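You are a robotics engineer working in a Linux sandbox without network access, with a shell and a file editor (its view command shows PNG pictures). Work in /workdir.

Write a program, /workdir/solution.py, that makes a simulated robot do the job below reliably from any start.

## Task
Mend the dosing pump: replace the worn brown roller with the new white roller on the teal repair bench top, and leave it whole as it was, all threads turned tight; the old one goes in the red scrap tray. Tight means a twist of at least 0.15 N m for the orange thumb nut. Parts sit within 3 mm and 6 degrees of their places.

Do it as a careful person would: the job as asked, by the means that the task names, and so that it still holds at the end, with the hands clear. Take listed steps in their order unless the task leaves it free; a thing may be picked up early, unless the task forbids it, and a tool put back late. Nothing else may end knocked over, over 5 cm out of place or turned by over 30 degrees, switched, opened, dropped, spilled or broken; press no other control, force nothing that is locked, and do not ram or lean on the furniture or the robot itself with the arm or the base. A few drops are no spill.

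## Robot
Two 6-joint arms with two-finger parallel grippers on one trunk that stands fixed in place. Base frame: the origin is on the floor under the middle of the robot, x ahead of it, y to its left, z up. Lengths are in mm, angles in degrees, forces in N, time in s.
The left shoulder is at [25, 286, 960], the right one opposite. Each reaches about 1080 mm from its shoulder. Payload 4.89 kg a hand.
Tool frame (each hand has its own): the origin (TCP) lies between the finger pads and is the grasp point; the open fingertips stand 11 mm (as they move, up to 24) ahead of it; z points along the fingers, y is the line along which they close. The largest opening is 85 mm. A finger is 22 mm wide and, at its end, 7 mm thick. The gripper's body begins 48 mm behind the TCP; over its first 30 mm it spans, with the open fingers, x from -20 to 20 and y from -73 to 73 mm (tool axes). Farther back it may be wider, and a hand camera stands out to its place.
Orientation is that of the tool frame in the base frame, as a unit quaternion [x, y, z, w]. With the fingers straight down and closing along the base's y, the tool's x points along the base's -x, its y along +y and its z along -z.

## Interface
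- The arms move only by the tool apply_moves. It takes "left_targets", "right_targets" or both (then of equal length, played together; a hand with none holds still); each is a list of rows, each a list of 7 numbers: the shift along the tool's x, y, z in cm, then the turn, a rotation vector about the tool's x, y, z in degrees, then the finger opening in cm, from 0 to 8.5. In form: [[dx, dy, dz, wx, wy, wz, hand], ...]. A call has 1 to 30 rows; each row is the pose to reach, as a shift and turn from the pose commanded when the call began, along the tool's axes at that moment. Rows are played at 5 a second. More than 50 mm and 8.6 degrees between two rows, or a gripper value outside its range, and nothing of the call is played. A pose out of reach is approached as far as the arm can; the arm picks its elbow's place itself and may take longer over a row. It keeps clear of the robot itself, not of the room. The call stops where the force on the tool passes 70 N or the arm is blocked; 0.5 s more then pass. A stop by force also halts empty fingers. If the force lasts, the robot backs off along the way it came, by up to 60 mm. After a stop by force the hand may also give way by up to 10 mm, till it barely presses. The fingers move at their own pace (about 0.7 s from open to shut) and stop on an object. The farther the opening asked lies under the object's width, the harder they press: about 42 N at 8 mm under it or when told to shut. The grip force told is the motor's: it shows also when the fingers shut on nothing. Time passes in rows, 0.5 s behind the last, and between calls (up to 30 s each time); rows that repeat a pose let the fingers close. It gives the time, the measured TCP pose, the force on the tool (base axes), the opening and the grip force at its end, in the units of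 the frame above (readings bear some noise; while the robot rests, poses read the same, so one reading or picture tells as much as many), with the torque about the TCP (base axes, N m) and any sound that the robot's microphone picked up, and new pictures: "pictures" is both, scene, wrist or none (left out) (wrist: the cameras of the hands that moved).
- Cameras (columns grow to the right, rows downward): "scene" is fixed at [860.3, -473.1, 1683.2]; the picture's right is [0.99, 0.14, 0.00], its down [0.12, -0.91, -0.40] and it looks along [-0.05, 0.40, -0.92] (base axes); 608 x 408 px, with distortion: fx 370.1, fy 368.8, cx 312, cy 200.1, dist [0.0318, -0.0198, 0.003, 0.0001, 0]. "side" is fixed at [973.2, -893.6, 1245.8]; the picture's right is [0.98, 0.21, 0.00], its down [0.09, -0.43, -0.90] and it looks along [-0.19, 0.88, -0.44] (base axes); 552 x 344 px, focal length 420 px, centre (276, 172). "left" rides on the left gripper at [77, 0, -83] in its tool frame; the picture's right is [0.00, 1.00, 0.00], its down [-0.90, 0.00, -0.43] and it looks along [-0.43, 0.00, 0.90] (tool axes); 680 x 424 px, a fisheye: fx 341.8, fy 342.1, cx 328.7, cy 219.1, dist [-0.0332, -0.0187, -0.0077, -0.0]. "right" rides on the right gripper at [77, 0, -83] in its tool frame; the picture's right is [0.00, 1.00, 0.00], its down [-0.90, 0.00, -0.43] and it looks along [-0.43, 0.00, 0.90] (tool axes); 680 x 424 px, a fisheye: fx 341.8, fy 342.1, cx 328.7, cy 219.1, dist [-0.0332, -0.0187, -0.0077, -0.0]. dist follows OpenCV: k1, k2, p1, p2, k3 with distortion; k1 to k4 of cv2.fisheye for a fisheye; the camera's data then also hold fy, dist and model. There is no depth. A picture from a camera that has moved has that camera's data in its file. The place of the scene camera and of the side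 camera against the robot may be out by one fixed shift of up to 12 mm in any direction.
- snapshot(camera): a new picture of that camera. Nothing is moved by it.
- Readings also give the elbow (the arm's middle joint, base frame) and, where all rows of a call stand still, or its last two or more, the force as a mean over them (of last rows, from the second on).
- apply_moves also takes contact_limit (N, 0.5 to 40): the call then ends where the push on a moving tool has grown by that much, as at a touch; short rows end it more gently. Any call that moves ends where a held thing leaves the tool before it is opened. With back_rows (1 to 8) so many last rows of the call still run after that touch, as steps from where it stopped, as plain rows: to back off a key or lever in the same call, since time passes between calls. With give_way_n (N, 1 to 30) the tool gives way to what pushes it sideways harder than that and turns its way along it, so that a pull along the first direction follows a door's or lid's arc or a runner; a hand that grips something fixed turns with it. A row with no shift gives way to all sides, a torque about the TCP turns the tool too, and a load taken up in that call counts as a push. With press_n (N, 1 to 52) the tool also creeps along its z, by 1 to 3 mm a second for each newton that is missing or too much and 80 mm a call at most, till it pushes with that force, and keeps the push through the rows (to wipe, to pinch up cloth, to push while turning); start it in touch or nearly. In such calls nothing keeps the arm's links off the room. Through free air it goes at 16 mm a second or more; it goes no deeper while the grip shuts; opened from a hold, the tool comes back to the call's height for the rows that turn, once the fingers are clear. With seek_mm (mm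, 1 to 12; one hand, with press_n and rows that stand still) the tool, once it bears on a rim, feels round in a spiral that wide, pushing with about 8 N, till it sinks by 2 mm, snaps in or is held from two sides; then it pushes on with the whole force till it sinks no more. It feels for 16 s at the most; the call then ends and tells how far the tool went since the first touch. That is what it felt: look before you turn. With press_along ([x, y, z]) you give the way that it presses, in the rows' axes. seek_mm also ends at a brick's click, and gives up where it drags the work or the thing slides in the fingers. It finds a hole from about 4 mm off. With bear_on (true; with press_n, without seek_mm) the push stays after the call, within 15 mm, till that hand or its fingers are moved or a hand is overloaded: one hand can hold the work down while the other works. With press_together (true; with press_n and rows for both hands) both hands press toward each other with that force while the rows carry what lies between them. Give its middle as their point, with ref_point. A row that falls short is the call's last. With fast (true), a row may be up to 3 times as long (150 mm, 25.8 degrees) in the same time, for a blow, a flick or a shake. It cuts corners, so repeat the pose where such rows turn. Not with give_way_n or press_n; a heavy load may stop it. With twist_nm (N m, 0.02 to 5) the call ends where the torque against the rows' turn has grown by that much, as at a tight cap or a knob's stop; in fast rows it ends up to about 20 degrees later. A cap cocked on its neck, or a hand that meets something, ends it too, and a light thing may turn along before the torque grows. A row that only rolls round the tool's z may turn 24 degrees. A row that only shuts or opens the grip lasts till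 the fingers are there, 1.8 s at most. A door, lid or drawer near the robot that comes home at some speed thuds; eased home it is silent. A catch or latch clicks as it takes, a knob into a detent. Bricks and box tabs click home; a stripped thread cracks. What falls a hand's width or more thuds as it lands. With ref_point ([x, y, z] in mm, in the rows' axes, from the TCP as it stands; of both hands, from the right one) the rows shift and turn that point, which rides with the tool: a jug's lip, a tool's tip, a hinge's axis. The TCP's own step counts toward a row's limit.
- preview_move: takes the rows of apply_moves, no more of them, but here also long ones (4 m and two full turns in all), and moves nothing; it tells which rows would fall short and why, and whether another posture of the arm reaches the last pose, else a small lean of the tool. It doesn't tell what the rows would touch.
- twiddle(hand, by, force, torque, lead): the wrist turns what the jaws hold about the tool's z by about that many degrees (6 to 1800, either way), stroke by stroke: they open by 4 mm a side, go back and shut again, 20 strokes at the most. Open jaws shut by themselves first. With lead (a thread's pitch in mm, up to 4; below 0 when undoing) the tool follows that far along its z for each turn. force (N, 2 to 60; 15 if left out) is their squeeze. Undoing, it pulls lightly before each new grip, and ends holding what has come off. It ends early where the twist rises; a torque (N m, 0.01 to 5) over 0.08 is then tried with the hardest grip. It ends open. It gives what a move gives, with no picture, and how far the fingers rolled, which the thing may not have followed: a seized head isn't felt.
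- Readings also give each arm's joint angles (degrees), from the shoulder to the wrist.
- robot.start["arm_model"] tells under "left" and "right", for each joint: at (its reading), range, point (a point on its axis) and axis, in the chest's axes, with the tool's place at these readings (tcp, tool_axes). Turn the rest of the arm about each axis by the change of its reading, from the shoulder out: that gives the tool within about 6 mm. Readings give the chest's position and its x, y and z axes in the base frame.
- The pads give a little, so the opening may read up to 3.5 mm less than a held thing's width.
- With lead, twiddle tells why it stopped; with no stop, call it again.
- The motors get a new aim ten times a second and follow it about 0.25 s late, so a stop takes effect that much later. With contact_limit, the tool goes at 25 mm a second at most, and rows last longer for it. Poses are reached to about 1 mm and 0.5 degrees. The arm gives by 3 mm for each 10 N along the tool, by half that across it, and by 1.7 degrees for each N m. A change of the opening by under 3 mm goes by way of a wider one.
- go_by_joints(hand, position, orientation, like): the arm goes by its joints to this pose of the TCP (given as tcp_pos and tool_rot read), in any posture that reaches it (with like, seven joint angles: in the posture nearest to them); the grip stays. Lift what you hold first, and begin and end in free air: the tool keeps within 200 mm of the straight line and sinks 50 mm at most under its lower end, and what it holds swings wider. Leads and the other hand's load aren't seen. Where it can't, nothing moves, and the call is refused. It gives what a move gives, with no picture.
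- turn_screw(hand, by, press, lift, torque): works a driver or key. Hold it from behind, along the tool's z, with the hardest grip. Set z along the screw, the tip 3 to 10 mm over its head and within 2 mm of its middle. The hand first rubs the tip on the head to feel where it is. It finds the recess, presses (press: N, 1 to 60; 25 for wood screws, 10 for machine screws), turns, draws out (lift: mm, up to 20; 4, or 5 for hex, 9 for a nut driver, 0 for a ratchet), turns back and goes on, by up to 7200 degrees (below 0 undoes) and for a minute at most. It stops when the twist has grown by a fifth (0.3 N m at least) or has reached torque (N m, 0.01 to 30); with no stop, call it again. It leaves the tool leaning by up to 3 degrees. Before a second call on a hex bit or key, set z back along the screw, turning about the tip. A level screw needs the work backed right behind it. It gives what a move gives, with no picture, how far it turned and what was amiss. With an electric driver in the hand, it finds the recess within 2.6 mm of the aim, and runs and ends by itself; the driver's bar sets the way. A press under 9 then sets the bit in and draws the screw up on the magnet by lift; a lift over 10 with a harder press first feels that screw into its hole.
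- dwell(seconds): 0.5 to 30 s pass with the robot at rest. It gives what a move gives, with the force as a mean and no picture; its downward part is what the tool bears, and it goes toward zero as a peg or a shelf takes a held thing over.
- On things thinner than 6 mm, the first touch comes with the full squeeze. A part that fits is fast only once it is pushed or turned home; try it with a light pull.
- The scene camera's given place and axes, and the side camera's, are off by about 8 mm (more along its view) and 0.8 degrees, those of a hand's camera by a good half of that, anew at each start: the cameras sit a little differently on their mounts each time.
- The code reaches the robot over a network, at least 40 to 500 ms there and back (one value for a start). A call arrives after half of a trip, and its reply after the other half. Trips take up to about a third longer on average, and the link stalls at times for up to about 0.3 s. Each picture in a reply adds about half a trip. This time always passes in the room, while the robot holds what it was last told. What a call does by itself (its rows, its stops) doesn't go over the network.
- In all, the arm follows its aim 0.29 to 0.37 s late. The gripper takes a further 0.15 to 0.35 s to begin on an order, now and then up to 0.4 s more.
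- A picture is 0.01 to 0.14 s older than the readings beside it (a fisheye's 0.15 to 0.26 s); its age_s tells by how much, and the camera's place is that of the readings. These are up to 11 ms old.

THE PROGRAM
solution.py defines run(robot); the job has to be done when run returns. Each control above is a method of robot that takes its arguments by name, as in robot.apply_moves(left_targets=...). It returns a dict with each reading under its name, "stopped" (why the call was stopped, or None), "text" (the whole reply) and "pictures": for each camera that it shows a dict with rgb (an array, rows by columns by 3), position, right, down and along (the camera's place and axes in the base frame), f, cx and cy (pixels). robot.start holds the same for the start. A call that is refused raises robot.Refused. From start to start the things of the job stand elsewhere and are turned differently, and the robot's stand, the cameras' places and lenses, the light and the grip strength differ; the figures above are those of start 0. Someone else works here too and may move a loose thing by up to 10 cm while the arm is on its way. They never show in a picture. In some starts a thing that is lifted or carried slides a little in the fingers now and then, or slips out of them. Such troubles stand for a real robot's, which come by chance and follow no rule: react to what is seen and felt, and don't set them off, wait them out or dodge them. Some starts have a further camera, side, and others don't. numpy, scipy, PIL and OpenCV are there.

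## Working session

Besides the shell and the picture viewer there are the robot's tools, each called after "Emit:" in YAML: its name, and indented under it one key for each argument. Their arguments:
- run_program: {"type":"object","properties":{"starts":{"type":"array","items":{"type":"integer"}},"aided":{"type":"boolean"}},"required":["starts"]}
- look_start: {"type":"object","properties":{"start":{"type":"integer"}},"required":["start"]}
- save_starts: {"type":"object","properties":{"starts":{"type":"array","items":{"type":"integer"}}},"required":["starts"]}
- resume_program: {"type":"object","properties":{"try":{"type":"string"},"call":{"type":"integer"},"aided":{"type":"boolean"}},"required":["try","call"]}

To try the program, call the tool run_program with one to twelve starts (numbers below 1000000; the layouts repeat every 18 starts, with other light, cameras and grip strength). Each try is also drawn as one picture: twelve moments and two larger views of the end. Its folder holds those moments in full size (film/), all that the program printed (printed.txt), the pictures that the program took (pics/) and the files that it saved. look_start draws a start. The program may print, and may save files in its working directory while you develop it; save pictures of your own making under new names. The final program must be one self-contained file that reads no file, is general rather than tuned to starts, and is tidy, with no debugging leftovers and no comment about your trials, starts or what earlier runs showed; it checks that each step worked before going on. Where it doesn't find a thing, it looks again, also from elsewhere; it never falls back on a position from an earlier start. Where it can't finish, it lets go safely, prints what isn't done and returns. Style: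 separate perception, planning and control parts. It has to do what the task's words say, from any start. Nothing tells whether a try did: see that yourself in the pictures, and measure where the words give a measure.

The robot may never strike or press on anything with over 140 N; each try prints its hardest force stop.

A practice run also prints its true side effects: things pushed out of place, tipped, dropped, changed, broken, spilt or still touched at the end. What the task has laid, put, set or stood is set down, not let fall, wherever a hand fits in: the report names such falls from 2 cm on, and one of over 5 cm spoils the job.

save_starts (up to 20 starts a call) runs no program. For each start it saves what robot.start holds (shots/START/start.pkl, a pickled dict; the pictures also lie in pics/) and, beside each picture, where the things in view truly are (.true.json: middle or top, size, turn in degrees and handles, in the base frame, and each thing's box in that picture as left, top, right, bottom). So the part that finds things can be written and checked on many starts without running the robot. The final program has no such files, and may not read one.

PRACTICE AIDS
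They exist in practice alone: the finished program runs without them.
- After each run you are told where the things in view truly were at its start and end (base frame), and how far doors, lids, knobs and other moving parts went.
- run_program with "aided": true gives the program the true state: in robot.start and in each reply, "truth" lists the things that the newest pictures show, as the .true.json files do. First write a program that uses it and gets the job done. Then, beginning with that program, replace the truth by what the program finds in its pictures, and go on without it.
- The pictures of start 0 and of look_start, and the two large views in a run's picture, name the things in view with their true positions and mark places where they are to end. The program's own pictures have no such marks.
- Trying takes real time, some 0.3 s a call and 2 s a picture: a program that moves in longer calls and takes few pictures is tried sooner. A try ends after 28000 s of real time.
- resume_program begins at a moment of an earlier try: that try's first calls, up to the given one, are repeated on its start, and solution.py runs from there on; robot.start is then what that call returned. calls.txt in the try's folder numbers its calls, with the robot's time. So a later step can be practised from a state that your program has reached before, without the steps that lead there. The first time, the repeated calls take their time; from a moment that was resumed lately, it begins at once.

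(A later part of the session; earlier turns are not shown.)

```bash
cd /workdir/dev; sed -n 331,700p src/4_control.py; cat src/5_job.py; cat harness.py
```

```text
    def wished_spot(self, part):
        return self.scene.pump.pose.apply(PARKING.get(part.name, SPARE_PARKING))

    def park(self, tilt=0):
        """Sets the load down on bare bench."""
        part, planner = self.load, self.planner()
        plans = (planner.on_bench(part, self.held, self.wished_spot(part), t) for t in (tilt, 0, 10, 25, 50, 90))
        tool = next(filter(None, plans), None)
        if tool is None:
            raise Unfinished(f'there is no room for the {part.name}')
        self.travel(tool.raised(22))
        self.lower(tool)
        self.release()
        pose, level = part.pose, self.scene.bench.level
        if pose.tilt < 10:
            part.pose = Pose([*pose.p[:2], level], swing(pose.axis, Z) @ pose.R)
        if pose.tilt >= 10 or not self.scene.confirm(part, self.look()):
            part.last_seen = pose.p
            self.search(part)

    def fetch(self, part, *next_places):
        """Takes the part so that it can go on to one of the places, first setting it upright or in the open if need be."""
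        for _ in range(5):
            planner = self.planner(without=part)
            for place in next_places:
                grasp = planner.grasp(part, lambda held: place(planner, held))
                if grasp:
                    return self.take(part, *grasp)
            for tilt in (0, max(part.pose.tilt - 90, 20), part.pose.tilt):
                grasp = planner.grasp(part, lambda held: planner.on_bench(part, held, self.wished_spot(part), tilt))
                if grasp:
                    self.take(part, *grasp)
                    self.park(tilt)
                    break
            else:
                break
        raise Unfinished(f'there is no way to grip the {part.name}')

    def persist(self, part, attempt, done):
        """Makes attempts with the part until done() holds, finding it again or setting it down after each setback."""
        for _ in range(12):
            try:
                if self.load is None and part.pose is None:
                    self.search(part)
                if self.load is None and done():
                    return
                attempt()
            except Setback as setback:
                print(f'Trying again: {setback}.')
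        raise Unfinished(f'the {part.name} gave too much trouble')

    # Taking the pump apart

    def take_off(self, part):
        """Moves a part from the pump to the bench."""
        def attempt():
            if part.shape is NUT and part.mounted:
                self.unscrew(part)
            if self.load is None:
                self.fetch(part, lambda planner, held: planner.on_bench(part, held, self.wished_spot(part)))
            self.park()

        self.persist(part, attempt, lambda: not self.scene.over_pump(part.pose.apply(part.shape.middle), part.shape.width / 2))

    def view_of_rotor(self):
        view = self.look_from(self.planner().viewpoints(self.scene.pump.pose.p + DISC_SEAT * Z, 70)[0])
        self.watch_pump(view)
        return view

    def retried(self, action):
        for _ in range(3):
            try:
                return action()
            except Setback as setback:
                print(f'Trying again: {setback}.')
        raise Unfinished('the pump could not be examined')

    def measure_rotor(self):
        """Reads the rotor's angle from the holes in its disc."""
        view, disc = self.view_of_rotor(), self.scene.disc
        pose = best_fit(DISC, [disc.pose * Pose(R=turned(Z, spin)) for spin in range(0, 120, 15)], [view], gates=(8, 3))
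        if match(DISC, pose, view) < GOOD_MATCH - 0.2 or length(pose.p - disc.pose.p) > 3:
            raise Setback('the rotor disc did not show clearly')
        self.scene.turn_rotor(wrapped(pose.yaw - disc.pose.yaw, 120))

    def identify_worn_roller(self):
        view, scene = self.view_of_rotor(), self.scene
        worn = max(scene.rollers, key=lambda roller: brown_share(view, roller.pose))
        if brown_share(view, worn.pose) < 0.5:
            raise Setback('no brown roller showed on the rotor')
        worn.name, worn.shape, scene.new_roller.seat = 'worn roller', BROWN_ROLLER, worn.seat
        return worn

    def scrap(self, part):
        """Sets the part down in the tray."""
        scene, placed = self.scene, []

        def in_tray(planner, held, tilts=(0, 90, 30, 60)):
            return next(filter(None, (planner.in_tray(part, held, scene.tray.pose, tilt) for tilt in tilts)), None)

        def attempt():
            if self.load is None:
                as_it_lies = (0,) if part.pose.tilt < 45 else (90,)
                self.fetch(part, lambda planner, held: in_tray(planner, held, as_it_lies), in_tray)
            tool, expected = in_tray(self.planner(), self.held), scene.tray.pose.p
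            if tool is None:
                raise Unfinished('the tray is out of reach')
            self.travel(tool.raised(36))
            if not scene.find_tray(self.look()):
                self.search_tray()
            if length(scene.tray.pose.p - expected) > 8:
                raise Setback('the tray was not where it had been')
            if not self.lower(tool):
                self.lift(25)
                raise Setback('something was in the way in the tray')
            self.release(spare=10)
            view = self.look()
            scene.find_tray(view)
            if not any(scene.in_tray(view.at_height(pixel, scene.bench.level + 15)) for pixel in scene.sightings(part, view)):
                self.lose_track(part, 'did not show in the tray')
            placed.append(True)

        self.persist(part, attempt, lambda: bool(placed) and scene.in_tray(part.pose.apply(part.shape.middle)))

    # Putting it together

    def has_slid(self, view):
        """Checks the load's place in the fingers, and takes the new one if it has changed."""
        shape = self.load.shape
        held, score = in_hand(shape, self.held, view)
        change = self.held.inverse() * held
        slid = length(change.p) > 3 or length(rotation_vector(change.R)) > 5
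        if slid and score > 0.8:
            self.held = held
            return True
        return False

    def insert(self, part):
        """Brings the held part over its pins and down onto its seat. A nut stops where its thread begins."""
        arm, shape = self.arm, part.shape
        stop = THREAD_LENGTH if shape is NUT else 0

        def seated():
            tool = self.planner().on_seat(part, self.held)
            if tool is None:
                self.park()
                raise Setback(f'the {part.name} did not sit well in the fingers')
            return tool

        self.has_slid(self.look())
        self.travel(seated().raised(shape.entry + 12))
        view = self.look()
        if self.watch_pump(view) > 5:
            raise Setback('the pump had moved')
        if shape.colour != 'pale':
            self.has_slid(view)
        tool = seated()
        if not self.descend(tool.raised(shape.entry + 2), limit=4):
            self.check_load()
            arm.feel(arm.pose.raised(tool.p[2] + stop - 3 - arm.pose.p[2]), 4)
        self.check_load()
        if arm.pose.p[2] > tool.p[2] + stop + 1.5:
            arm.seek()
            self.check_load()
        height = arm.pose.p[2] - tool.p[2] - stop
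        if not -3 < height < max(2.5, shape.entry - 12):
            self.lift(shape.entry + 8 - height)
            self.park()
            raise Setback(f'the {part.name} did not go onto its seat')
        return height

    def put_on(self, part):
        """Moves a part from the bench onto its seat in the pump."""
        scene = self.scene

        def attempt():
            if self.load is None:
                self.fetch(part, lambda planner, held: planner.on_seat(part, held))
            height = self.insert(part)
            if part.shape is NUT:
                self.tighten(part)
            self.release(spare=9)
            part.mounted = True
            scene.place_pump(scene.pump.pose)
            if part.shape.colour != 'pale':
                self.check_seated(part)
            elif height > 1.5:
                self.press_home(part)

        self.persist(part, attempt, lambda: part.mounted)

    def check_seated(self, part):
        view = self.look()
        self.watch_pump(view)
        pose = fit(part.shape, part.pose, [view], np.array([[0.2, 0, 0, 0, 0, 0], [0, 0.2, 0, 0, 0, 0], [0, 0, 5, 0, 0, 0]]))
        if match(part.shape, pose, view) < GOOD_MATCH - 0.2 or length(pose.p - part.pose.p) > 2.2:
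            self.lose_track(part, 'did not show on its seat')

    def press_home(self, part):
        """Presses a part down with the fingertips, either side of what stands up through it, and checks its height."""
        scene, opening = self.scene, 30 if part.shape is COVER else 8
        top = part.pose.apply(part.shape.points[:, 2].max() * Z)
        heading = scene.pump.pose.yaw + 90 if part.shape is COVER else bearing(scene.pump.pose.p - top)
        tool = Pose(top + fingertip(opening) * Z, pointing_down(heading))
        self.travel(tool.raised(part.shape.entry + 8), opening)
        self.arm.align(tool.raised(part.shape.entry + 8))
        self.arm.feel(tool.raised(-5), 8)
        height = self.arm.pose.p[2] - tool.p[2]
        self.arm.follow([tool.raised(part.shape.entry + 8)])
        if abs(height) > 2:
            self.lose_track(part, 'did not sit on its seat')

    # Threads

    def regrip(self, nut, rise, roll):
        """Opens, turns the wrist back to that roll, centres on the nut, which is so far up its stud, and grips it."""
        arm = self.arm
        if arm.opening != NUT_OPENING:
            arm.grip(NUT_OPENING)
        arm.spin(roll - arm.roll)
        self.watch_pump(self.look())
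        tool = self.kinematics.with_roll(self.nut_grip(nut, rise), -Z, roll)
        if self.descend(tool):
            arm.feel(tool.raised(30), 10, 5)
            raise Setback(f'the fingers did not get round the {nut.name}')
        arm.grip(0)
        if abs(arm.width - NUT.width) > 3:
            arm.grip(NUT_OPENING)
            arm.feel(tool.raised(30), 10, 5)
            self.lose_track(nut, 'could not be gripped')

    def nut_grip(self, nut, rise):
        """The TCP's place for gripping a nut that is so far up its stud."""
        height = rise + np.mean(NUT.band) - NUT_GRIP_DEPTH + fingertip(NUT.width)
        return (self.scene.pump.pose * nut.seat).p + height * Z

    def comes_off(self, height):
        """A light pull on the gripped nut. True if it followed."""
        start = self.arm.pose.p[2]
        self.arm.feel(self.arm.pose.raised(height), 4)
        return self.arm.pose.p[2] - start > height - 1.5 or self.arm.width < NUT.width / 2

    def unscrew(self, nut):
        """Undoes the nut, stroke by stroke, and ends holding it clear of the stud."""
        arm, rise = self.arm, 0.0
        self.travel(self.kinematics.with_roll(self.nut_grip(nut, 25), -Z, WRIST_RANGE), NUT_OPENING)
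        for _ in range(12):
            self.regrip(nut, min(rise, THREAD_LENGTH), WRIST_RANGE)
            nut.pose = (self.scene.pump.pose * nut.seat).raised(min(rise, THREAD_LENGTH))
            held, before = arm.pose.inverse() * nut.pose, arm.roll
            arm.spin(-WRIST_RANGE - before, pitch=THREAD_PITCH)
            rise += THREAD_PITCH * (before - arm.roll) / 360
            if rise > THREAD_LENGTH - 0.5 and self.comes_off(8):
                self.hold(nut, held)
                return self.lift(5)
        raise Unfinished(f'the {nut.name} does not come off')

    def start_thread(self, nut):
        """Turns the held nut on its stud until a light pull no longer lifts it. Returns the turn since it caught."""
        arm = self.arm
        for _ in range(3):
            pivot = self.held.apply(NUT_TOP * Z) * (1, 1, 0)
            arm.spin(-WRIST_RANGE - arm.roll, pivot)
            arm.follow([arm.pose.raised(-0.7)])
            before = arm.roll
            arm.spin(WRIST_RANGE - before, pivot, THREAD_PITCH, twist_nm=0.12)
            turn, low = arm.roll - before, arm.pose
            if not self.comes_off(5):
                return turn
            self.check_load()
            arm.feel(low.raised(-3), 4)
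        self.lift(NUT.entry)
        self.park()
        raise Setback(f'the {nut.name} did not catch the thread')

    def tighten(self, nut):
        """Runs the held nut down its stud and pulls it tight. Ends gripping it."""
        arm = self.arm
        rise = THREAD_LENGTH - THREAD_PITCH * self.start_thread(nut) / 360
        self.load, nut.pose = None, self.scene.pump.pose * nut.seat
        for _ in range(12):
            self.regrip(nut, max(rise, 0), -WRIST_RANGE)
            before = arm.roll
            met = arm.spin(WRIST_RANGE - before, pitch=THREAD_PITCH, twist_nm=0.12)
            rise -= THREAD_PITCH * (arm.roll - before) / 360
            if met and self.pull_tight(nut, max(rise, 0)):
                self.load, self.held = nut, arm.pose.inverse() * nut.pose
                return
        raise Unfinished(f'the {nut.name} does not come tight')

    def pull_tight(self, nut, rise):
        """Turns the nut on in small steps until the torque is well over the least. False if it doesn't build up."""
        arm = self.arm
        arm.grip(NUT_OPENING)
        self.regrip(nut, rise, min(arm.roll, 60))
        idle, torque = arm.twist(), 0
        for _ in range(12):
            arm.spin(float(np.clip((AIMED_TORQUE - torque) * 50, 3, 8)), step=2)
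            torque = arm.twist() - idle
            if torque > AIMED_TORQUE:
                return True
        return torque > LEAST_TORQUE + 0.07

    # Leaving

    def stand_back(self):
        """Sets down whatever is still held and takes the hand clear of the bench."""
        arm = self.arm
        if self.load:
            try:
                self.park()
            except (Setback, Unfinished):
                pass
        if arm.opening < arm.width + 5:
            arm.grip(arm.width + 10)
        if self.scene:
            way = turned(Z, self.kinematics.outward(arm.pose.p)) @ X
            arm.follow([arm.pose.raised(40)])
            home = np.r_[(self.kinematics.shoulder + 620 * way)[:2], self.scene.bench.level + 300]
            self.travel(self.kinematics.with_roll(home, -Z, arm.roll), FULL_OPENING)


# ======================================================================================================================
# The job
# ======================================================================================================================

def steps(worker):
    """Does the job, naming each step before it begins."""
    yield 'find the pump, the tray and the new roller'
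    worker.survey()
    scene = worker.scene
    for part in (*scene.nuts, scene.cover):
        yield f'take off the {part.name}'
        worker.take_off(part)
    yield 'take off the rotor disc'
    worker.retried(worker.measure_rotor)
    worker.take_off(scene.disc)
    yield 'put the worn roller in the scrap tray'
    worker.scrap(worker.retried(worker.identify_worn_roller))
    for part in (scene.new_roller, scene.disc, scene.cover, *scene.nuts):
        yield f'fit the {part.name}'
        worker.put_on(part)


def run(robot):
    worker, step = Worker(robot), None
    try:
        for step in steps(worker):
            print(f'Next: {step}.')
        print('The pump is mended.')
    except (Unfinished, Setback, robot.Refused) as trouble:
        print(f'Not done: "{step}" and the steps after it, because {trouble}.')
    try:
        worker.stand_back()
    except (Setback, robot.Refused) as trouble:
        print(f'The hand has stopped short of its resting place: {trouble}.')


# ---- development harness ----
import pickle as _pickle, time as _time, functools as _ft, traceback as _tb
_LOG = []
_STATE = {'n': 0, 'truth': None, 'worker': None, 't': 0}
def _log(*a):
    with open('log.txt', 'a') as f: print(*a, file=f)
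def _r(v, n=1): return np.round(np.asarray(v, float), n).tolist()
_print = print
def print(*a, **k):
    _print(*a, **k) if not k and not str(a[0]).startswith('Next') else _print(*a, **k) if k else None
    if not k: _log('##', _STATE['n'], f"t={_STATE['t']}", *a)
_NAMES = {'thumb nut': 'orange thumb nut', 'cover': 'clear pump cover', 'rotor disc': 'blue rotor disc', 'worn roller': 'worn brown roller', 'white roller': 'white roller'}
def _compare():
    w, t = _STATE['worker'], _STATE['truth']
    if not t or not w or not w.scene: return
    _STATE['truth'] = None
    out = []
    for part in w.scene.parts:
        pose = w.arm.pose * w.held if part is w.load else part.pose
        name = next((v for k, v in _NAMES.items() if part.name.endswith(k)), None)
        c = [x for x in t if x['name'] == name]
        if pose is None or not c: continue
        mid = pose.apply(part.shape.middle + (0.5 * Z if part.shape is NUT else 0))
        x = min(c, key=lambda x: length(mid - x['centre']))
        if length(mid - x['centre']) > 60 or (part is not w.load and length((mid - w.arm.pose.p)[:2]) > 45): continue
        out.append(f"{'HELD ' if part is w.load else ''}{part.name} err {_r(mid - x['centre'])} yaw {wrapped(pose.yaw - x['yaw'], part.shape.symmetry or 1e-3):.1f} tilt {pose.tilt:.1f}/{x['tilt']}")
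    _log('      ~', '; '.join(out), '| pump', _r(w.scene.pump.pose.p), round(w.scene.pump.pose.yaw, 2), 'bias', _r(w.arm.bias, 2))
class _Proxy:
    def __init__(s, robot): s._robot, s.start, s.Refused = robot, robot.start, robot.Refused
    def __getattr__(s, name):
        def call(**kw):
            if name != 'snapshot': _compare()
            _HOOK(s, name, kw)
            _STATE['n'] += 1
            opts = {k: (_r(v, 2) if k == 'press_along' else v) for k, v in kw.items() if not k.endswith('targets')}
            rows = kw.get('right_targets') or kw.get('left_targets')
            try: r = getattr(s._robot, name)(**kw)
            except s.Refused as e:
                _log(_STATE['n'], 'REFUSED', name, e, rows and _r(rows, 2)); raise
            if name == 'snapshot':
                t = r.get('truth'); _STATE['truth'] = t['things'] if isinstance(t, dict) else t
                _STATE['pics'] = _STATE.get('pics', 0) + 1
                pic = dict(r['pictures'][kw['camera']]); pic['rgb'] = cv2.imencode('.png', pic['rgb'])[1]
                w = _STATE['worker']
                _pickle.dump(dict(tag=kw['camera'], pic=pic, truth=_STATE['truth'], p=w.arm.pose.p, R=w.arm.pose.R, w=w.arm.width, mount=w.mount, pump=w.scene and (w.scene.pump.pose.p, w.scene.pump.pose.R)), open(f"s{_STATE['n']:03d}_{kw['camera']}.pkl", 'wb'))
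                _log(_STATE['n'], 'snapshot', kw['camera'])
            else:
                _STATE['t'] = r['t']
                _log(_STATE['n'], f"t={r['t']}", name[:5], (len(rows), _r(rows[-1], 2)) if rows else '', opts or '', '->', r['right_tcp_pos'], 'J7', r['right_joint angles'][-1], 'w', r['right_width'], 'F', r['right_contact_force'], 'T', r['right_torque'], ('STOP ' + r['stopped'][:110]) if r['stopped'] else '', *[l[:200] for l in r['text'].split('\n') if l.startswith(('sound', 'heard', 'note', 'seek'))])
            return r
        return call
def _HOOK(proxy, name, kw): pass
def _traced(cls, name):
    f = getattr(cls, name)
    @_ft.wraps(f)
    def g(self, *a, **k):
        _log('  >', name, *[getattr(x, 'name', None) or (_r(x.p) if isinstance(x, Pose) else round(x, 2) if isinstance(x, (int, float)) else '') for x in a])
        t0 = _time.process_time(); out = f(self, *a, **k)
        if name in ('grasp', 'recognise', 'confirm', 'track_pump', 'has_slid', 'twist', 'insert', 'find_tray', 'pull_tight', 'comes_off', 'find_pump'):
            _log('  <', name, (_r(out.p), _r(out.axis, 2)) if isinstance(out, Pose) else (_r(out[0].p), _r(out[0].axis, 2), out[1]) if isinstance(out, tuple) else out, f'cpu {_time.process_time() - t0:.1f}')
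        return out
    setattr(cls, name, g)
for _c, _ns in ((Worker, 'search take park insert lift lower release regrip pull_tight press_home has_slid comes_off start_thread check_seated'), (Planner, 'grasp'), (Scene, 'recognise confirm track_pump find_tray find_pump'), (Arm, 'twist')):
    for _n in _ns.split():
        if hasattr(_c, _n): _traced(_c, _n)
_calibrate, _in_hand, _match = calibrate, in_hand, match
def calibrate(*a):
    out = _calibrate(*a); _log('  calibrate', len(a[0]), _r(out[0], 2), _r(out[1].p, 2), round(out[1].yaw, 2), round(out[2], 2)); _print('cal', _r(out[0], 2), _r(out[1].p, 2), round(out[1].yaw, 2), round(out[2], 2)); return out
def in_hand(shape, held, view):
    out = _in_hand(shape, held, view); _log('    in_hand', _r(out[0].p - held.p), _r(rotation_vector(out[0].R @ held.R.T))); return out
def match(*a):
    out = _match(*a); _log('    match', a[0].colour, round(out, 2)); return out
_init, _run = Worker.__init__, run
def _init2(self, robot): _STATE['worker'] = self; _init(self, robot)
Worker.__init__ = _init2
def run(robot):
    t0 = _time.time()
    try: _run(_Proxy(robot))
    except Exception: _log(_tb.format_exc()); _print(_tb.format_exc()[-900:])
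    _print('calls', _STATE['n'], 'pics', _STATE.get('pics'), 'sim', _STATE['t'], 'wall', round(_time.time() - t0), 'cpu', round(_time.process_time()))
```

```bash
cd /workdir; ls runs | tail -30; cat dev/nutlog.py; cat dev/fake.py; cat dev/data.py; cat dev/vis.py
```

```text
003_start0
004_start0
005_start0
005_start1
006_start0
006_start10
006_start15
006_start16
006_start4
006_start5
007_start0
007_start15
007_start4
007_start5
008_start1
008_start10
008_start11
008_start12
008_start13
008_start2
008_start3
008_start5
008_start6
008_start7
008_start8
008_start9
009_start0
009_start15
009_start4
009_start8
import pickle,glob,re,sys,numpy as np
for d in sys.argv[1:]:
    print(d); on=False; out=[]
    for l in open(d+'/log.txt'):
        if 'fit the left' in l: on=True
        if not on: continue
        if l.startswith('##'): out.append('\n'+l[:60])
        m=re.match(r'(\d+) snapshot right',l)
        if m:
            r=pickle.load(open(f'{d}/s{int(m[1]):03d}_right.pkl','rb'))
            c=[x for x in r['truth'] if 'nut' in x['name']]
            if c:
                x=min(c,key=lambda x:np.linalg.norm(np.array(x['centre'])-r['p']))
                if 815<x['centre'][2]<824: out.append(f"\n[{m[1]} yaw {x['yaw']} z {x['centre'][2]}]")
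        m=re.match(r'(\d+) t=\S+ apply \((\d+), \[(.*?)\]\) (\{.*?\})? ?-> .* J7 (\S+) w (\S+) .* T \[(.*?)\]',l)
        if m:
            row=[float(v) for v in m[3].split(',')]
            if row[6]==0 and abs(row[5])>2.5 and out and 'yaw' in ''.join(out[-30:]): out.append(f" {m[5]}{'*' if 'STOP' in l else ''}:{m[7].split(',')[2].strip()}")
    print(''.join(out))
"""Kinematic stand-in for the simulator: finds logic errors only."""
import pickle, json, glob, sys, time, numpy as np, cv2
import main
from main import *
class Refused(Exception): pass
TEAL=(85,165,165)
class Obj:
    def __init__(s,name,shape,pose,col): s.name,s.shape,s.pose,s.col=name,shape,pose,col; s.rise=None
class Fake:
    Refused=Refused
    def __init__(s,n,seed=0,drops=(),verbose=False):
        s.rng=np.random.default_rng(seed); s.verbose=verbose
        s.start=st=pickle.load(open(f'/workdir/shots/{n}/start.pkl','rb'))
        th=json.load(open(glob.glob(f'/workdir/shots/{n}/pics/*scene.true.json')[0]))['things']
        c=[x for x in th if x['name']=='blue rotor disc'][0]['centre']
        s.pump=P=Pose([c[0],c[1],740],turned(Z,-45))
        t=[x for x in th if x['name']=='scrap'][0]; s.tray=Pose([*t['top'][:2],740],turned(Z,t['yaw']))
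        w=[x for x in th if x['name']=='white roller' and x['centre'][2]<770][0]['centre']
        O=(240,140,50); W=(225,225,225)
        s.objs=[Obj('nut',NUT,P*Pose((k*56,0,74)),O) for k in (-1,1)]+[Obj('cover',COVER,P*Pose(65*Z),(130,150,155)),Obj('disc',DISC,P*Pose(59*Z),(50,80,190)),
            Obj('worn',BROWN_ROLLER,P*Pose(PINS[0]+33*Z),(110,70,30)),Obj('w1',WHITE_ROLLER,P*Pose(PINS[1]+33*Z),W),Obj('w2',WHITE_ROLLER,P*Pose(PINS[2]+33*Z),W),Obj('white',WHITE_ROLLER,Pose([w[0],w[1],740]),W)]
        for o in s.objs[:2]: o.rise=-20/360
        s.tool={k:Pose(st[k+'_tcp_pos'],Rotation.from_quat(st[k+'_tool_rot']).as_matrix()) for k in ('left','right')}
        s.kin=Kinematics(st,'right'); s.roll=st['right_joint angles'][-1]
        s.width=85.; s.load=None; s.t=0; s.calls=0; s.pics=0; s.mount=s.rng.normal(0,1,6)*[3,3,3,.3,.3,.3]; s.drops=list(drops); s.lifts=0; s.carried=0; s.warn={}; s.seeks=0
    def W(s,k):
        s.warn[k]=s.warn.get(k,0)+1
        if s.warn[k]==1: print('   !!',k,'call',s.calls,np.round(s.tool['right'].p))
    def reply(s,stopped=None):
        r={'stopped':stopped,'text':'','t':s.t}
        for k,T in s.tool.items():
            r[k+'_tcp_pos']=np.round(T.p,1).tolist(); r[k+'_tool_rot']=np.round(Rotation.from_matrix(T.R).as_quat(),3).tolist()
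            r[k+'_width']=s.width if k=='right' else 85; r[k+'_joint angles']=[0]*6+[s.roll]; r[k+'_contact_force']=[0,0,0]; r[k+'_grasp_force']=0
            r[k+'_torque']=[0,0,s.torque()+s.rng.normal(0,.03)]
        return r
    def torque(s): return max(0,-s.load.rise*360*.009) if s.load and s.load.rise is not None else 0
    def dwell(s,seconds): s.t+=seconds; s.calls+=1; return s.reply()
    def seats(s,o):
        P=s.pump
        if o.shape is NUT: return [(P*Pose((k*56,0,80))).p for k in (-1,1)]
        if o.shape is COVER: return [(P*Pose(65*Z)).p]
        if o.shape is DISC: return [(P*Pose(59*Z)).p]
        return [(P*Pose(PINS[0]+33*Z)).p]
    def ground(s,pts,skip=()):
        """height of true world under points"""
        h=np.full(len(pts),740.)
        sol=[s.pump.apply(x) for x in PUMP.bulk+PIN_SOLIDS]+[s.tray.apply(x) for x in TRAY_BULK]+[o.pose.apply(x) for o in s.objs if o not in skip for x in o.shape.bulk]
        lo,hi=pts.min(0),pts.max(0)
        for x in sol:
            if (x[:,:2].max(0)<lo[:2]).any() or (x[:,:2].min(0)>hi[:2]).any() or x[:,2].max()<lo[2]-3: continue
            H=x[cv2.convexHull(x[:,:2].astype(np.float32),returnPoints=False)[:,0],:2]
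            nrm=unit((np.roll(H,-1,0)-H)[:,::-1]*(1,-1)); ins=(pts[:,:2]@nrm.T-(H*nrm).sum(1)).max(1)<0
            h[ins]=np.maximum(h[ins],x[:,2].max())
        return h
    def pen(s,T,tol=.9):
        """penetration of hand and load"""
        near=[o for o in s.objs if o is s.load]
        pts=T.apply(np.vstack([*finger_solids(round(s.width)),HAND_BODY])); d=(s.ground(pts,near)-pts[:,2]).max()
        o=s.load
        if o and o.rise is None:
            pose=T*s.held; q=pose.apply(o.shape.points)
            seat=min(s.seats(o),key=lambda p:length((p-pose.p)[:2])); e=length((seat-pose.p)[:2])
            if e<tol and pose.tilt<4 or (pose.p[2]<seat[2]+o.shape.entry-6*(o.shape is NUT)-1.5 and e<2): d=max(d,seat[2]-pose.p[2])
            elif e<5: d=max(d,seat[2]+o.shape.entry-6*(o.shape is NUT)-pose.p[2])
            else: d=max(d,(s.ground(q,near)-q[:,2]).max())
        return d
    def set_grip(s,g):
        T=s.tool['right']
        if s.load and g>s.load.shape.width:
            o=s.load; s.load=None
            if o.rise is None: s.settle(o)
        if not s.load and g<s.width:
            for o in s.objs:
                h=T.inverse()*o.pose; b=h.apply(np.outer(np.linspace(*o.shape.band,9),Z))
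                if g<o.shape.width<s.width+1 and ((abs(b[:,0])<11)&(b[:,2]<fingertip(o.shape.width))&(b[:,2]>-14)&(abs(b[:,1])<(s.width-o.shape.width)/2+1)).any():
                    dy=h.apply(np.mean(o.shape.band)*Z)[1]
                    if abs(dy)>1.2: s.W(f'off-centre grip {o.name}')
                    if o.rise is None: h.p[1]-=dy; o.pose=T*h; s.lifts+=1; s.carried=0
                    s.load,s.held=o,h; break
        s.width=s.load.shape.width-.5 if s.load else g
    def settle(s,o,attitude=None):
        if attitude is not None: o.pose=Pose(o.pose.p+np.r_[s.rng.normal(0,15,2),0],turned(Z,s.rng.uniform(0,360))@turned(Y,attitude))
        seat=min(s.seats(o),key=lambda p:length((p-o.pose.p)[:2]))
        if length((seat-o.pose.p)[:2])<1.2 and o.pose.tilt<5: z=o.pose.p[2]-seat[2]
        else:
            t=o.pose.tilt; k=min((0,90,180),key=lambda a:abs(a-t)); mid=o.pose.apply(o.shape.middle)
            R=turned(unit(np.cross(Z,o.pose.axis)),k-t)@o.pose.R; o.pose=Pose(mid-R@o.shape.middle,R)
            q=o.pose.apply(o.shape.points); z=q[:,2].min()-s.ground(q*[1,1,0]+700*Z,[o]).max()
        if z>3 and attitude is None: s.W(f'fall {o.name} {z:.0f}')
        o.pose=o.pose.raised(-z)
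    def apply_moves(s,left_targets=None,right_targets=None,contact_limit=None,twist_nm=None,press_n=None,seek_mm=None,press_along=None):
        s.calls+=1; side='left' if left_targets else 'right'; rows=np.array(left_targets or right_targets); T0=s.tool[side]
        if not 1<=len(rows)<=30: raise Refused(f'{len(rows)} rows')
        poses=[T0*Pose(r[:3]*10,turned(r[3:6])) for r in rows]
        for a,b in zip([T0,*poses],poses):
            rv=rotation_vector(a.R.T@b.R)
            if length(a.p-b.p)>50 or length(rv)>(24 if length(rv[:2])<.01 else 8.6): raise Refused(f'row too long {length(a.p-b.p):.0f} {rv}')
        if rows[:,6].max()>8.5 or rows[:,6].min()<0: raise Refused('grip')
        s.t+=.7+.2*len(rows)
        if side=='left': s.tool[side]=poses[-1]; return s.reply()
        if seek_mm:
            s.seeks+=1; s.t+=10; pose=T0*s.held; seat=min(s.seats(s.load),key=lambda p:length((p-pose.p)[:2]))
            if length((seat-pose.p)[:2])<4.5: s.tool[side]=Pose(T0.p+seat-pose.p,T0.R); s.load.pose=s.tool[side]*s.held
            return s.reply('seek')
        for b,row in zip(poses,rows):
            s.set_grip(row[6]*10); a=s.tool[side]
            if not s.kin.reaches(b,720) and length(s.kin._wrist(b.p,b.axis)[0]-s.kin.shoulder)>s.kin.span-2: s.W('out of reach'); return s.reply()
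            n=1+int(max(length(b.p-a.p)/(0.5 if contact_limit else 12),length(rotation_vector(a.R.T@b.R))/(3 if twist_nm else 30)))
            for k in range(1,n+1):
                T=a.toward(b,k/n); prev=s.tool[side]
                droll=wrapped(s.kin.roll(T)-s.kin.roll(prev))
                if abs(s.roll+droll)>175: s.W('roll limit'); return s.reply()
                o=s.load; dr=rotation_vector(prev.R.T@T.R)[2]
                if o and o.shape is NUT:
                    seat=min(s.seats(o),key=lambda p:length((p-o.pose.p)[:2]))
                    if o.rise is None and dr>1 and length(o.pose.p-seat)<1.5: o.rise=6
                    if o.rise is not None:
                        o.rise-=dr/360; o.pose=Pose(seat+(max(o.rise,0)-6)*Z,o.pose.R)
                        if o.rise>=6 and dr<0: o.rise=None; s.held=T.inverse()*o.pose; s.lifts+=1; s.carried=0
                        elif o.rise<-.25: s.W('stripped')
                        elif (T*s.held).p[2]>o.pose.p[2]+1.3+0*o.rise and dr<1 and dr>-1:
                            if not contact_limit: s.W('pulled threaded nut')
                            return s.reply('contact')
                d=s.pen(T) if T.p[2]<900 else -1
                if d>(.6 if contact_limit else 2.5) and d>s.pen(prev)+.01 and T.p[2]<prev.p[2]+.3*length(T.p-prev.p):
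                    if not contact_limit: s.W('collision')
                    return s.reply('contact')
                s.tool[side]=T; s.roll+=droll
                if o and o.rise is None:
                    o.pose=T*s.held; s.carried+=length(T.p-prev.p)
                    for dp in s.drops:
                        if dp[0]==s.lifts and s.carried>dp[1]:
                            s.drops.remove(dp); s.load=None; s.width=0; s.settle(o,dp[2]); print('   ** dropped',o.name,np.round(s.pump.inverse().apply(o.pose.p)),round(o.pose.tilt)); return s.reply('left the tool')
                if twist_nm and s.torque()>twist_nm: return s.reply('twist')
        T=s.tool[side]; s.tool[side]=T.nudged(s.rng.normal(0,1,6)*[.15,.15,.1,.03,.03,.03])
        if s.load and s.load.rise is None: s.load.pose=s.tool[side]*s.held
        return s.reply()
    def snapshot(s,camera):
        s.pics+=1; s.calls+=1; pic=dict(s.start['pictures'][camera]); T=s.tool['right']
        if camera=='right':
            C=T*CAMERA_ON_HAND; pic.update(position=C.p,right=C.R[:,0],down=C.R[:,1],along=C.R[:,2])
        v=View(pic,s.mount if camera=='right' else np.zeros(6)); P=s.pump
        im=np.full((v.rgb.shape[0]*2,v.rgb.shape[1]*2,3),TEAL,np.uint8)
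        def draw(pts,col):
            px=v.pixels(pts); cv2.fillConvexPoly(im,cv2.convexHull(np.round((px*2+.5)*8).astype(np.int32)),col,8,3)
        def dense(x):
            if len(x)>200: return x[::1]
            return x
        def hullpts(x):
            return np.vstack([x]+[x*(1-t)+np.roll(x,k,0)*t for t in (.25,.5,.75) for k in (1,len(x)//8,len(x)//4,len(x)//2)])
        draw(hullpts(s.tray.apply(TRAY.solids[0])),(200,40,35))
        low=[o for o in s.objs if o.pose.p[2]<758 and o is not s.load and not main.Scene.over_pump(type('S',(),{'pump':Thing('p',PUMP,P)}),o.pose.p)]
        def thing(o):
            if o.shape is COVER and o.pose.p[2]>780 and o is not s.load: return draw(o.pose.apply(block((-68,-40),(-28,28),(0,9))),o.col),draw(o.pose.apply(block((40,68),(-28,28),(0,9))),o.col)
            for x in o.shape.solids: draw(o.pose.apply(x),o.col)
            if o.pose.axis@(v.pose.p-o.pose.p)>0:
                for x in o.shape.holes: draw(o.pose.apply(x),(200,200,200) if o.shape is NUT else (20,20,20))
        for o in low: thing(o)
        for x,col in zip(PUMP.solids,((205,205,205),(235,235,235),(70,70,75),(70,70,75))): draw(hullpts(P.apply(x)),col)
        draw(P.apply(block((-44,44),(-47,52),(27,27),step=10)),(45,45,48)); draw(P.apply(LABEL+block((-25,25),(-13,13),(0,0))),(240,240,70))
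        for o in sorted([o for o in s.objs if o not in low],key=lambda o:o.pose.p[2]): thing(o)
        if camera=='right':
            for x in finger_solids(round(s.width)): draw(T.apply(x*[.95,1,1]),(45,45,45))
        pic['rgb']=np.clip(cv2.resize(im,None,fx=.5,fy=.5,interpolation=cv2.INTER_AREA)+s.rng.normal(0,1.5,v.rgb.shape),0,255).astype(np.uint8)
        s.last=pic['rgb']
        return {'stopped':None,'pictures':{camera:pic}}
    def verdict(s):
        P=s.pump.inverse(); o={x.name+str(i):x for i,x in enumerate(s.objs)}
        ok=[x.rise is not None and -x.rise*360*.009>.15 for x in s.objs[:2]]+[length(P.apply(s.objs[i].pose.p)-q)<2 for i,q in ((2,65*Z),(3,59*Z),(7,PINS[0]+33*Z))]+[(abs(s.tray.inverse().apply(s.objs[4].pose.p))<(62,47,30)).all()]
        return all(ok),[int(k) for k in ok]
if __name__=='__main__':
    for n in map(int,sys.argv[1].split(',')):
        f=Fake(n,seed=n,drops=eval(sys.argv[2]) if len(sys.argv)>2 else ()); t0=time.time()
        try: main.run(f)
        finally:
            if hasattr(f,'last'): cv2.imwrite('m1.png',f.last[::-1,::-1,::-1])
            print('==',n,f.verdict(),f.warn,'sim',round(f.t),'calls',f.calls,'pics',f.pics,'seeks',f.seeks,'cpu',round(time.time()-t0))
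import pickle, glob, cv2, numpy as np
def load(run, n):
    f = glob.glob(f'/workdir/dev/data/{run}/s{n:03d}_*.pkl')[0]
    d = pickle.load(open(f, 'rb')); d['pic']['rgb'] = cv2.imdecode(d['pic']['rgb'], 1); d['n'] = n; d['run'] = run
    return d
def find(run, tag):
    return [load(run, int(f.split('/')[-1][1:4])) for f in sorted(glob.glob(f'/workdir/dev/data/{run}/s???_{tag}.pkl'))]
def sheet(ims, cols, out='/workdir/dev/m1.png', labels=None):
    ims = [np.ascontiguousarray(i) for i in ims]
    if labels:
        for i, l in zip(ims, labels): cv2.putText(i, str(l), (3, 12), 0, 0.42, (255, 255, 0), 1)
    h = max(i.shape[0] for i in ims); w = max(i.shape[1] for i in ims)
    ims = [cv2.copyMakeBorder(i, 0, h - i.shape[0], 0, w - i.shape[1], 0) for i in ims]
    while len(ims) % cols: ims.append(ims[0] * 0)
    cv2.imwrite(out, np.vstack([np.hstack(ims[i:i + cols]) for i in range(0, len(ims), cols)])[..., ::-1])
from main import *
def overlay(view, items, centre=None, half=110, zoom=3, edges=None):
    im = np.clip(view.rgb,0,255).astype(np.uint8)
    h,w = im.shape[:2]
    if centre is None: centre = view.pixels(items[0][1].apply(items[0][0].middle))[0]
    x0,y0 = int(np.clip(centre[0]-half,0,w-2*half)), int(np.clip(centre[1]-half,0,max(h-2*half,0)))
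    big = cv2.resize(im[y0:y0+2*half, x0:x0+2*half], None, fx=zoom, fy=zoom, interpolation=cv2.INTER_CUBIC)
    to = lambda p: np.round(((p-[x0,y0])+0.5)*zoom-0.5).astype(np.int32)
    for it in items:
        shape,pose=it[:2]; col=it[2] if len(it)>2 else (255,0,255)
        for s in [*shape.solids,*shape.holes]:
            cv2.polylines(big,[cv2.convexHull(to(view.pixels(pose.apply(s))))],True,col,1)
    if edges:
        for p in to(view.pixels(view.pose.apply(view.edges(edges)*100))): cv2.circle(big,tuple(int(a) for a in p),1,(255,255,0),-1)
    return big[::-1,::-1]
```

```bash
cd /workdir; d=$(ls -d runs/009*start4); ls $d | head; grep -n '^##' $d/log.txt; awk '/take off the left/{f=1} /take off the right/{f=0} f' $d/log.txt | cut -c1-230 | head -90
```

```text
calls.txt
film
film.png
log.txt
pics
printed.txt
s002_scene.pkl
s005_right.pkl
s008_right.pkl
s011_right.pkl
1:## 0 t=0 Next: find the pump, the tray and the new roller.
58:## 34 t=82.0 Next: take off the left thumb nut.
176:## 111 t=242.4 Next: take off the right thumb nut.
307:## 201 t=413.2 Next: take off the cover.
342:## 221 t=463.9 Next: take off the rotor disc.
384:## 244 t=516.8 Next: put the worn roller in the scrap tray.
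427:## 266 t=567.6 Next: fit the white roller.
480:## 294 t=619.1 Next: fit the rotor disc.
544:## 326 t=665.8 Next: fit the cover.
596:## 353 t=712.2 Next: fit the left thumb nut.
882:## 530 t=992.0 Next: fit the right thumb nut.
1168:## 708 t=1276.9 The pump is mended.
## 34 t=82.0 Next: take off the left thumb nut.
      ~ white roller err [-0.5, 0.0, -0.5] yaw 0.0 tilt 0.0/0 | pump [850.6, -256.7, 739.4] -44.87 bias [-0.17, 0.18, -0.85]
35 t=90.4 apply (20, [-17.54, -2.84, -4.45, 0.02, -0.14, 132.68, 3.6])  -> [811.1, -217.0, 867.2] J7 167.8 w 35.9 F [0.5, -0.2, 0.1] T [0.02, 0.01, 0.0] 
  > regrip left thumb nut 0.0 168
36 t=91.5 apply (1, [0.0, 0.0, 0.0, 0.0, 0.0, 0.2, 3.6])  -> [811.5, -217.8, 867.2] J7 168.2 w 35.9 F [-0.1, 0.5, -0.7] T [0.02, 0.01, 0.07] 
37 t=93.0 dwell  {'seconds': 0.5} -> [811.5, -217.7, 867.2] J7 168.2 w 35.9 F [0.9, 0.3, 0.1] T [0.01, 0.01, 0.0] 
38 snapshot right
  > track_pump 
  < track_pump True cpu 0.1
      ~ left thumb nut err [-0.0, -0.3, -1.1] yaw -0.0 tilt 0.0/0 | pump [850.7, -256.8, 739.4] -44.85 bias [-0.15, 0.18, -0.82]
39 t=95.4 apply (4, [-0.03, -0.03, 1.66, -0.11, -0.02, -0.28, 3.6]) {'contact_limit': 6} -> [811.3, -217.9, 850.6] J7 167.8 w 35.9 F [-0.5, -0.1, 0.2] T [-0.04, 0.0, 0.02] 
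40 t=96.9 apply (3, [-0.0, -0.05, 0.6, 0.36, -0.06, 0.19, 3.6]) {'contact_limit': 6} -> [810.7, -216.8, 843.8] J7 168.3 w 35.9 F [0.6, 0.0, -0.1] T [0.03, 0.02, 0.03] 
41 t=98.2 apply (2, [0.02, 0.08, 0.22, -0.11, -0.02, -0.28, 3.6]) {'contact_limit': 6} -> [811.1, -217.8, 842.0] J7 167.7 w 35.9 F [-0.4, 0.3, 0.4] T [0.05, 0.01, 0.0] 
42 t=99.6 apply (2, [0.01, -0.03, 0.04, -0.11, -0.02, 0.19, 3.6]) {'contact_limit': 6} -> [811.1, -217.7, 842.0] J7 167.7 w 35.9 F [0.5, 0.1, -0.1] T [-0.03, -0.01, 0.02] 
43 t=101.3 apply (1, [0.0, 0.0, 0.0, 0.0, 0.0, 0.0, 0.0])  -> [811.0, -217.3, 842.1] J7 168.2 w 25.9 F [-0.5, 1.1, 0.2] T [0.0, 0.02, 0.01] 
44 t=105.2 apply (15, [0.0, 0.0, -0.09, 0.0, 0.0, 23.8, 0.0])  -> [810.9, -217.3, 842.9] J7 -168.1 w 25.9 F [0.0, -1.1, 1.3] T [0.02, 0.0, -0.01] 
  > regrip left thumb nut 0.93 168
45 t=107.3 apply (1, [0.0, 0.0, 0.0, 0.0, 0.0, 0.0, 3.6])  -> [810.9, -217.3, 842.9] J7 -168.1 w 36.3 F [0.1, 0.2, 0.6] T [-0.02, 0.0, -0.01] 
46 t=111.2 apply (15, [0.0, 0.0, 0.0, 0.0, 0.0, -23.9, 3.6])  -> [810.9, -217.3, 842.4] J7 167.9 w 36.3 F [0.1, -0.7, 0.2] T [0.01, -0.03, 0.02] 
47 t=112.6 dwell  {'seconds': 0.5} -> [810.9, -217.2, 842.4] J7 167.8 w 36.3 F [0.1, -0.1, -0.2] T [0.02, 0.0, 0.02] 
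48 snapshot right
  > track_pump 
  < track_pump True cpu 0.2
      ~ left thumb nut err [-0.1, -0.5, -2.1] yaw 0.0 tilt 0.0/0 | pump [850.7, -257.0, 739.4] -44.81 bias [-0.17, 0.14, -0.85]
49 t=114.6 apply (2, [0.01, 0.05, -0.01, -0.24, 0.08, 0.08, 3.6]) {'contact_limit': 6} -> [811.2, -218.2, 842.3] J7 167.9 w 36.3 F [0.7, -0.1, -0.3] T [0.0, -0.01, 0.0] 
50 t=115.9 apply (2, [0.01, -0.05, -0.02, 0.34, 0.05, 0.08, 3.6]) {'contact_limit': 6} -> [810.8, -217.2, 842.2] J7 168.0 w 36.3 F [0.6, 0.5, 0.5] T [-0.01, 0.02, 0.01] 
51 t=117.2 apply (2, [0.02, 0.05, -0.03, 0.34, 0.05, 0.08, 3.6]) {'contact_limit': 6} -> [811.1, -218.4, 843.2] J7 168.1 w 36.3 F [0.1, -1.0, 0.0] T [0.01, -0.03, -0.02] 
52 t=118.6 apply (2, [0.02, -0.07, 0.07, -0.52, -0.43, -0.37, 3.6]) {'contact_limit': 6} -> [811.2, -218.1, 842.1] J7 167.9 w 36.3 F [-0.1, 0.7, 1.0] T [-0.02, 0.02, 0.01] 
53 t=119.9 apply (2, [0.0, -0.05, -0.04, 0.1, 0.13, 0.08, 3.6]) {'contact_limit': 6} -> [810.9, -217.1, 842.2] J7 167.9 w 36.3 F [-0.4, 0.2, -0.1] T [-0.03, 0.0, -0.03] 
54 t=121.5 apply (1, [0.0, 0.0, 0.0, 0.0, 0.0, 0.0, 0.0])  -> [811.0, -217.1, 843.2] J7 167.9 w 26.0 F [0.9, -1.0, -0.8] T [-0.01, -0.02, 0.01] 
55 t=125.6 apply (15, [0.0, 0.0, -0.09, 0.0, 0.0, 24.1, 0.0])  -> [810.9, -217.1, 844.2] J7 -168.3 w 26.0 F [1.2, -3.4, 0.5] T [0.06, 0.01, 0.0] 
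  > regrip left thumb nut 1.87 168
56 t=127.7 apply (1, [0.0, 0.0, 0.0, 0.0, 0.0, 0.0, 3.6])  -> [810.4, -216.2, 844.1] J7 -167.8 w 35.6 F [-0.2, -0.1, -0.2] T [-0.03, 0.01, -0.01] 
57 t=131.8 apply (15, [0.0, 0.0, 0.0, 0.0, 0.0, -24.2, 3.6])  -> [810.7, -216.8, 844.1] J7 167.7 w 35.6 F [0.5, -0.1, -0.1] T [0.0, -0.03, 0.02] 
58 t=133.2 dwell  {'seconds': 0.5} -> [810.7, -216.8, 844.0] J7 167.7 w 35.6 F [0.2, 0.3, 0.0] T [-0.02, 0.02, 0.0] 
59 snapshot right
  > track_pump 
  < track_pump True cpu 0.2
      ~ left thumb nut err [-0.1, -0.5, -3.1] yaw 0.0 tilt 0.0/0 | pump [850.6, -257.0, 739.4] -44.83 bias [-0.16, 0.11, -0.89]
60 t=135.2 apply (2, [0.01, 0.09, 0.05, -0.26, 0.19, 0.32, 3.6]) {'contact_limit': 6} -> [811.1, -217.5, 842.6] J7 168.3 w 35.6 F [0.3, -0.9, 0.4] T [0.04, 0.01, 0.03] 
61 t=136.9 apply (1, [0.0, 0.0, 0.0, 0.0, 0.0, 0.0, 0.0])  -> [811.0, -217.0, 842.7] J7 168.3 w 24.8 F [-1.4, 2.6, 1.0] T [0.05, 0.06, 0.0] 
62 t=140.8 apply (15, [0.0, 0.0, -0.09, 0.0, 0.0, 23.7, 0.0])  -> [810.7, -217.1, 843.8] J7 -168.5 w 24.8 F [-3.3, -0.7, 0.3] T [0.18, 0.05, -0.02] 
  > regrip left thumb nut 2.8 168
63 t=142.3 apply (1, [0.0, 0.0, 0.0, 0.0, 0.0, 0.0, 3.6])  -> [811.5, -217.2, 844.0] J7 -168.1 w 35.9 F [0.4, -0.1, -0.9] T [-0.02, -0.01, 0.01] 
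64 t=146.3 apply (15, [0.0, 0.0, 0.0, 0.0, 0.0, -23.9, 3.6])  -> [811.7, -217.9, 843.9] J7 168.0 w 35.9 F [0.0, 0.0, -0.4] T [0.02, -0.01, 0.0] 
65 t=147.6 dwell  {'seconds': 0.5} -> [811.8, -217.8, 844.0] J7 167.8 w 35.9 F [0.3, 0.0, 0.2] T [0.01, 0.02, 0.02] 
66 snapshot right
  > track_pump 
  < track_pump True cpu 0.2
      ~ left thumb nut err [-0.1, -0.5, -4.1] yaw -0.0 tilt 0.0/0 | pump [850.7, -257.0, 739.4] -44.81 bias [-0.19, 0.08, -0.9]
67 t=149.6 apply (2, [-0.06, -0.04, -0.05, 0.24, -0.08, 0.2, 3.6]) {'contact_limit': 6} -> [811.1, -217.0, 844.0] J7 167.9 w 35.9 F [0.0, -0.8, 0.6] T [0.0, 0.03, 0.02] 
68 t=150.9 apply (2, [-0.02, 0.06, -0.05, 0.24, -0.08, 0.2, 3.6]) {'contact_limit': 6} -> [811.0, -218.2, 845.0] J7 168.1 w 35.9 F [0.0, -0.6, -0.6] T [0.01, 0.0, -0.01] 
69 t=152.2 apply (2, [0.03, -0.05, 0.05, -0.32, -0.16, -0.26, 3.6]) {'contact_limit': 6} -> [810.6, -217.1, 844.7] J7 167.9 w 35.9 F [0.7, 0.5, 0.3] T [0.0, 0.03, 0.0] 
70 t=153.6 apply (2, [0.03, 0.07, 0.02, 0.18, 0.37, 0.21, 3.6]) {'contact_limit': 6} -> [811.4, -217.8, 844.5] J7 168.3 w 35.9 F [-0.1, 0.2, 0.0] T [0.04, -0.02, 0.01] 
71 t=154.9 apply (2, [-0.02, -0.03, 0.0, 0.24, -0.08, -0.26, 3.6]) {'contact_limit': 6} -> [811.6, -218.0, 844.6] J7 167.7 w 35.9 F [-0.1, -0.3, 0.8] T [0.02, 0.01, 0.0] 
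72 t=156.6 apply (1, [0.0, 0.0, 0.0, 0.0, 0.0, 0.0, 0.0])  -> [811.5, -217.3, 844.8] J7 167.7 w 25.8 F [-0.6, 2.7, 0.2] T [0.03, 0.05, -0.02] 
73 t=160.5 apply (15, [0.0, 0.0, -0.09, 0.0, 0.0, 24.3, 0.0])  -> [811.3, -217.3, 845.7] J7 -168.1 w 25.8 F [3.7, 1.6, 1.5] T [-0.04, -0.05, -0.07] 
  > regrip left thumb nut 3.74 168
74 t=162.4 apply (1, [0.0, 0.0, 0.0, 0.0, 0.0, 0.0, 3.6])  -> [811.4, -217.3, 845.7] J7 -168.3 w 36.6 F [0.1, 0.2, -0.1] T [-0.03, -0.02, -0.02] 
75 t=166.4 apply (15, [0.0, 0.0, 0.0, 0.0, 0.0, -23.7, 3.6])  -> [811.2, -217.4, 845.4] J7 168.7 w 36.6 F [0.3, -0.2, -1.0] T [0.0, -0.01, -0.01] 
76 t=167.7 dwell  {'seconds': 0.5} -> [811.2, -217.4, 845.4] J7 168.5 w 36.6 F [-0.3, -0.3, -0.1] T [-0.01, -0.02, -0.02] 
77 snapshot right
  > track_pump 
  < track_pump True cpu 0.2
      ~ left thumb nut err [0.1, -0.5, -5.1] yaw 0.0 tilt 0.0/0 | pump [850.8, -257.0, 739.4] -44.81 bias [-0.13, 0.11, -0.91]
78 t=169.7 apply (2, [-0.01, 0.02, -0.0, -0.08, -0.24, -0.62, 3.6]) {'contact_limit': 6} -> [811.3, -217.3, 845.5] J7 168.1 w 36.6 F [0.1, 0.4, -1.0] T [-0.02, -0.02, -0.01] 
79 t=171.0 apply (2, [-0.02, 0.03, 0.01, -0.05, 0.34, -0.03, 3.6]) {'contact_limit': 6} -> [811.0, -218.5, 844.9] J7 168.0 w 36.6 F [0.4, 0.3, -0.8] T [0.04, 0.0, 0.0] 
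80 t=172.4 apply (2, [0.04, -0.08, -0.05, -0.21, -0.15, -0.03, 3.6]) {'contact_limit': 6} -> [811.0, -217.3, 846.1] J7 168.0 w 36.6 F [0.6, 0.6, 0.4] T [0.01, 0.02, -0.01] 
81 t=173.7 apply (2, [0.01, 0.04, 0.07, -0.08, -0.24, -0.03, 3.6]) {'contact_limit': 6} -> [811.2, -217.6, 845.0] J7 168.1 w 36.6 F [-0.2, 0.1, -0.9] T [0.03, -0.02, 0.03] 
82 t=175.2 apply (1, [0.0, 0.0, 0.0, 0.0, 0.0, 0.0, 0.0])  -> [811.2, -217.4, 845.1] J7 168.1 w 25.8 F [0.1, -0.4, -0.1] T [0.03, 0.03, 0.0] 
83 t=179.2 apply (15, [0.0, 0.0, -0.09, 0.0, 0.0, 23.9, 0.0])  -> [811.0, -217.0, 846.1] J7 -168.5 w 25.8 F [-4.7, 1.3, 1.4] T [0.02, 0.0, -0.02] 
  > regrip left thumb nut 4.67 168
84 t=181.1 apply (1, [0.0, 0.0, 0.0, 0.0, 0.0, 0.0, 3.6])  -> [811.0, -217.0, 846.1] J7 -168.6 w 35.6 F [0.5, 0.5, 0.1] T [0.02, 0.01, 0.02] 
85 t=185.0 apply (15, [0.0, 0.0, 0.0, 0.0, 0.0, -23.4, 3.6])  -> [811.4, -217.8, 846.3] J7 168.6 w 35.6 F [-0.4, -0.6, 0.5] T [-0.01, 0.0, 0.01] 
86 t=186.4 dwell  {'seconds': 0.5} -> [811.4, -217.7, 846.1] J7 168.4 w 35.6 F [-0.5, -0.8, -0.2] T [0.03, 0.03, -0.01] 
87 snapshot right
  > track_pump 
  < track_pump True cpu 0.2
      ~ left thumb nut err [-0.1, -0.5, -6.1] yaw -0.0 tilt 0.0/0 | pump [850.7, -256.9, 739.4] -44.82 bias [-0.14, 0.15, -0.93]
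88 t=188.4 apply (2, [-0.03, -0.02, -0.03, 0.06, 0.36, -0.38, 3.6]) {'contact_limit': 6} -> [811.3, -217.8, 846.0] J7 167.9 w 35.6 F [-0.3, 0.9, -0.2] T [0.0, 0.03, -0.03] 
89 t=190.1 apply (1, [0.0, 0.0, 0.0, 0.0, 0.0, 0.0, 0.0])  -> [811.2, -217.3, 846.2] J7 167.8 w 24.8 F [-1.1, 0.8, 0.1] T [0.05, 0.04, 0.04] 
90 t=194.0 apply (15, [0.0, 0.0, -0.09, 0.0, 0.0, 24.2, 0.0])  -> [811.1, -217.3, 847.2] J7 -167.8 w 24.8 F [1.0, 1.0, 0.0] T [0.0, 0.03, 0.01] 
  > comes_off 8
91 t=195.6 apply (6, [0.0, -0.0, -0.8, 0.0, 0.0, 0.0, 0.0]) {'contact_limit': 4} -> [811.1, -217.3, 847.2] J7 -167.8 w 24.8 F [-0.4, 0.2, -0.3] T [0.07, -0.03, 0.02] STOP stopped in row 3 (right hand): the force on the tool change
  < comes_off False cpu 0.0
  > regrip left thumb nut 5.6 168
92 t=197.5 apply (1, [0.0, 0.0, 0.0, 0.0, 0.0, 0.0, 3.6])  -> [811.1, -217.3, 847.2] J7 -167.8 w 35.9 F [-0.1, -0.4, 0.7] T [-0.02, -0.04, -0.02] 
93 t=201.4 apply (15, [0.0, 0.0, 0.0, 0.0, 0.0, -24.2, 3.6])  -> [811.1, -217.3, 847.0] J7 168.2 w 35.9 F [0.0, 0.0, -0.1] T [-0.01, -0.03, -0.01] 
94 t=202.8 dwell  {'seconds': 0.5} -> [811.1, -217.2, 847.1] J7 168.0 w 35.9 F [0.5, -0.8, -0.8] T [-0.03, 0.01, 0.01] 
95 snapshot right
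```

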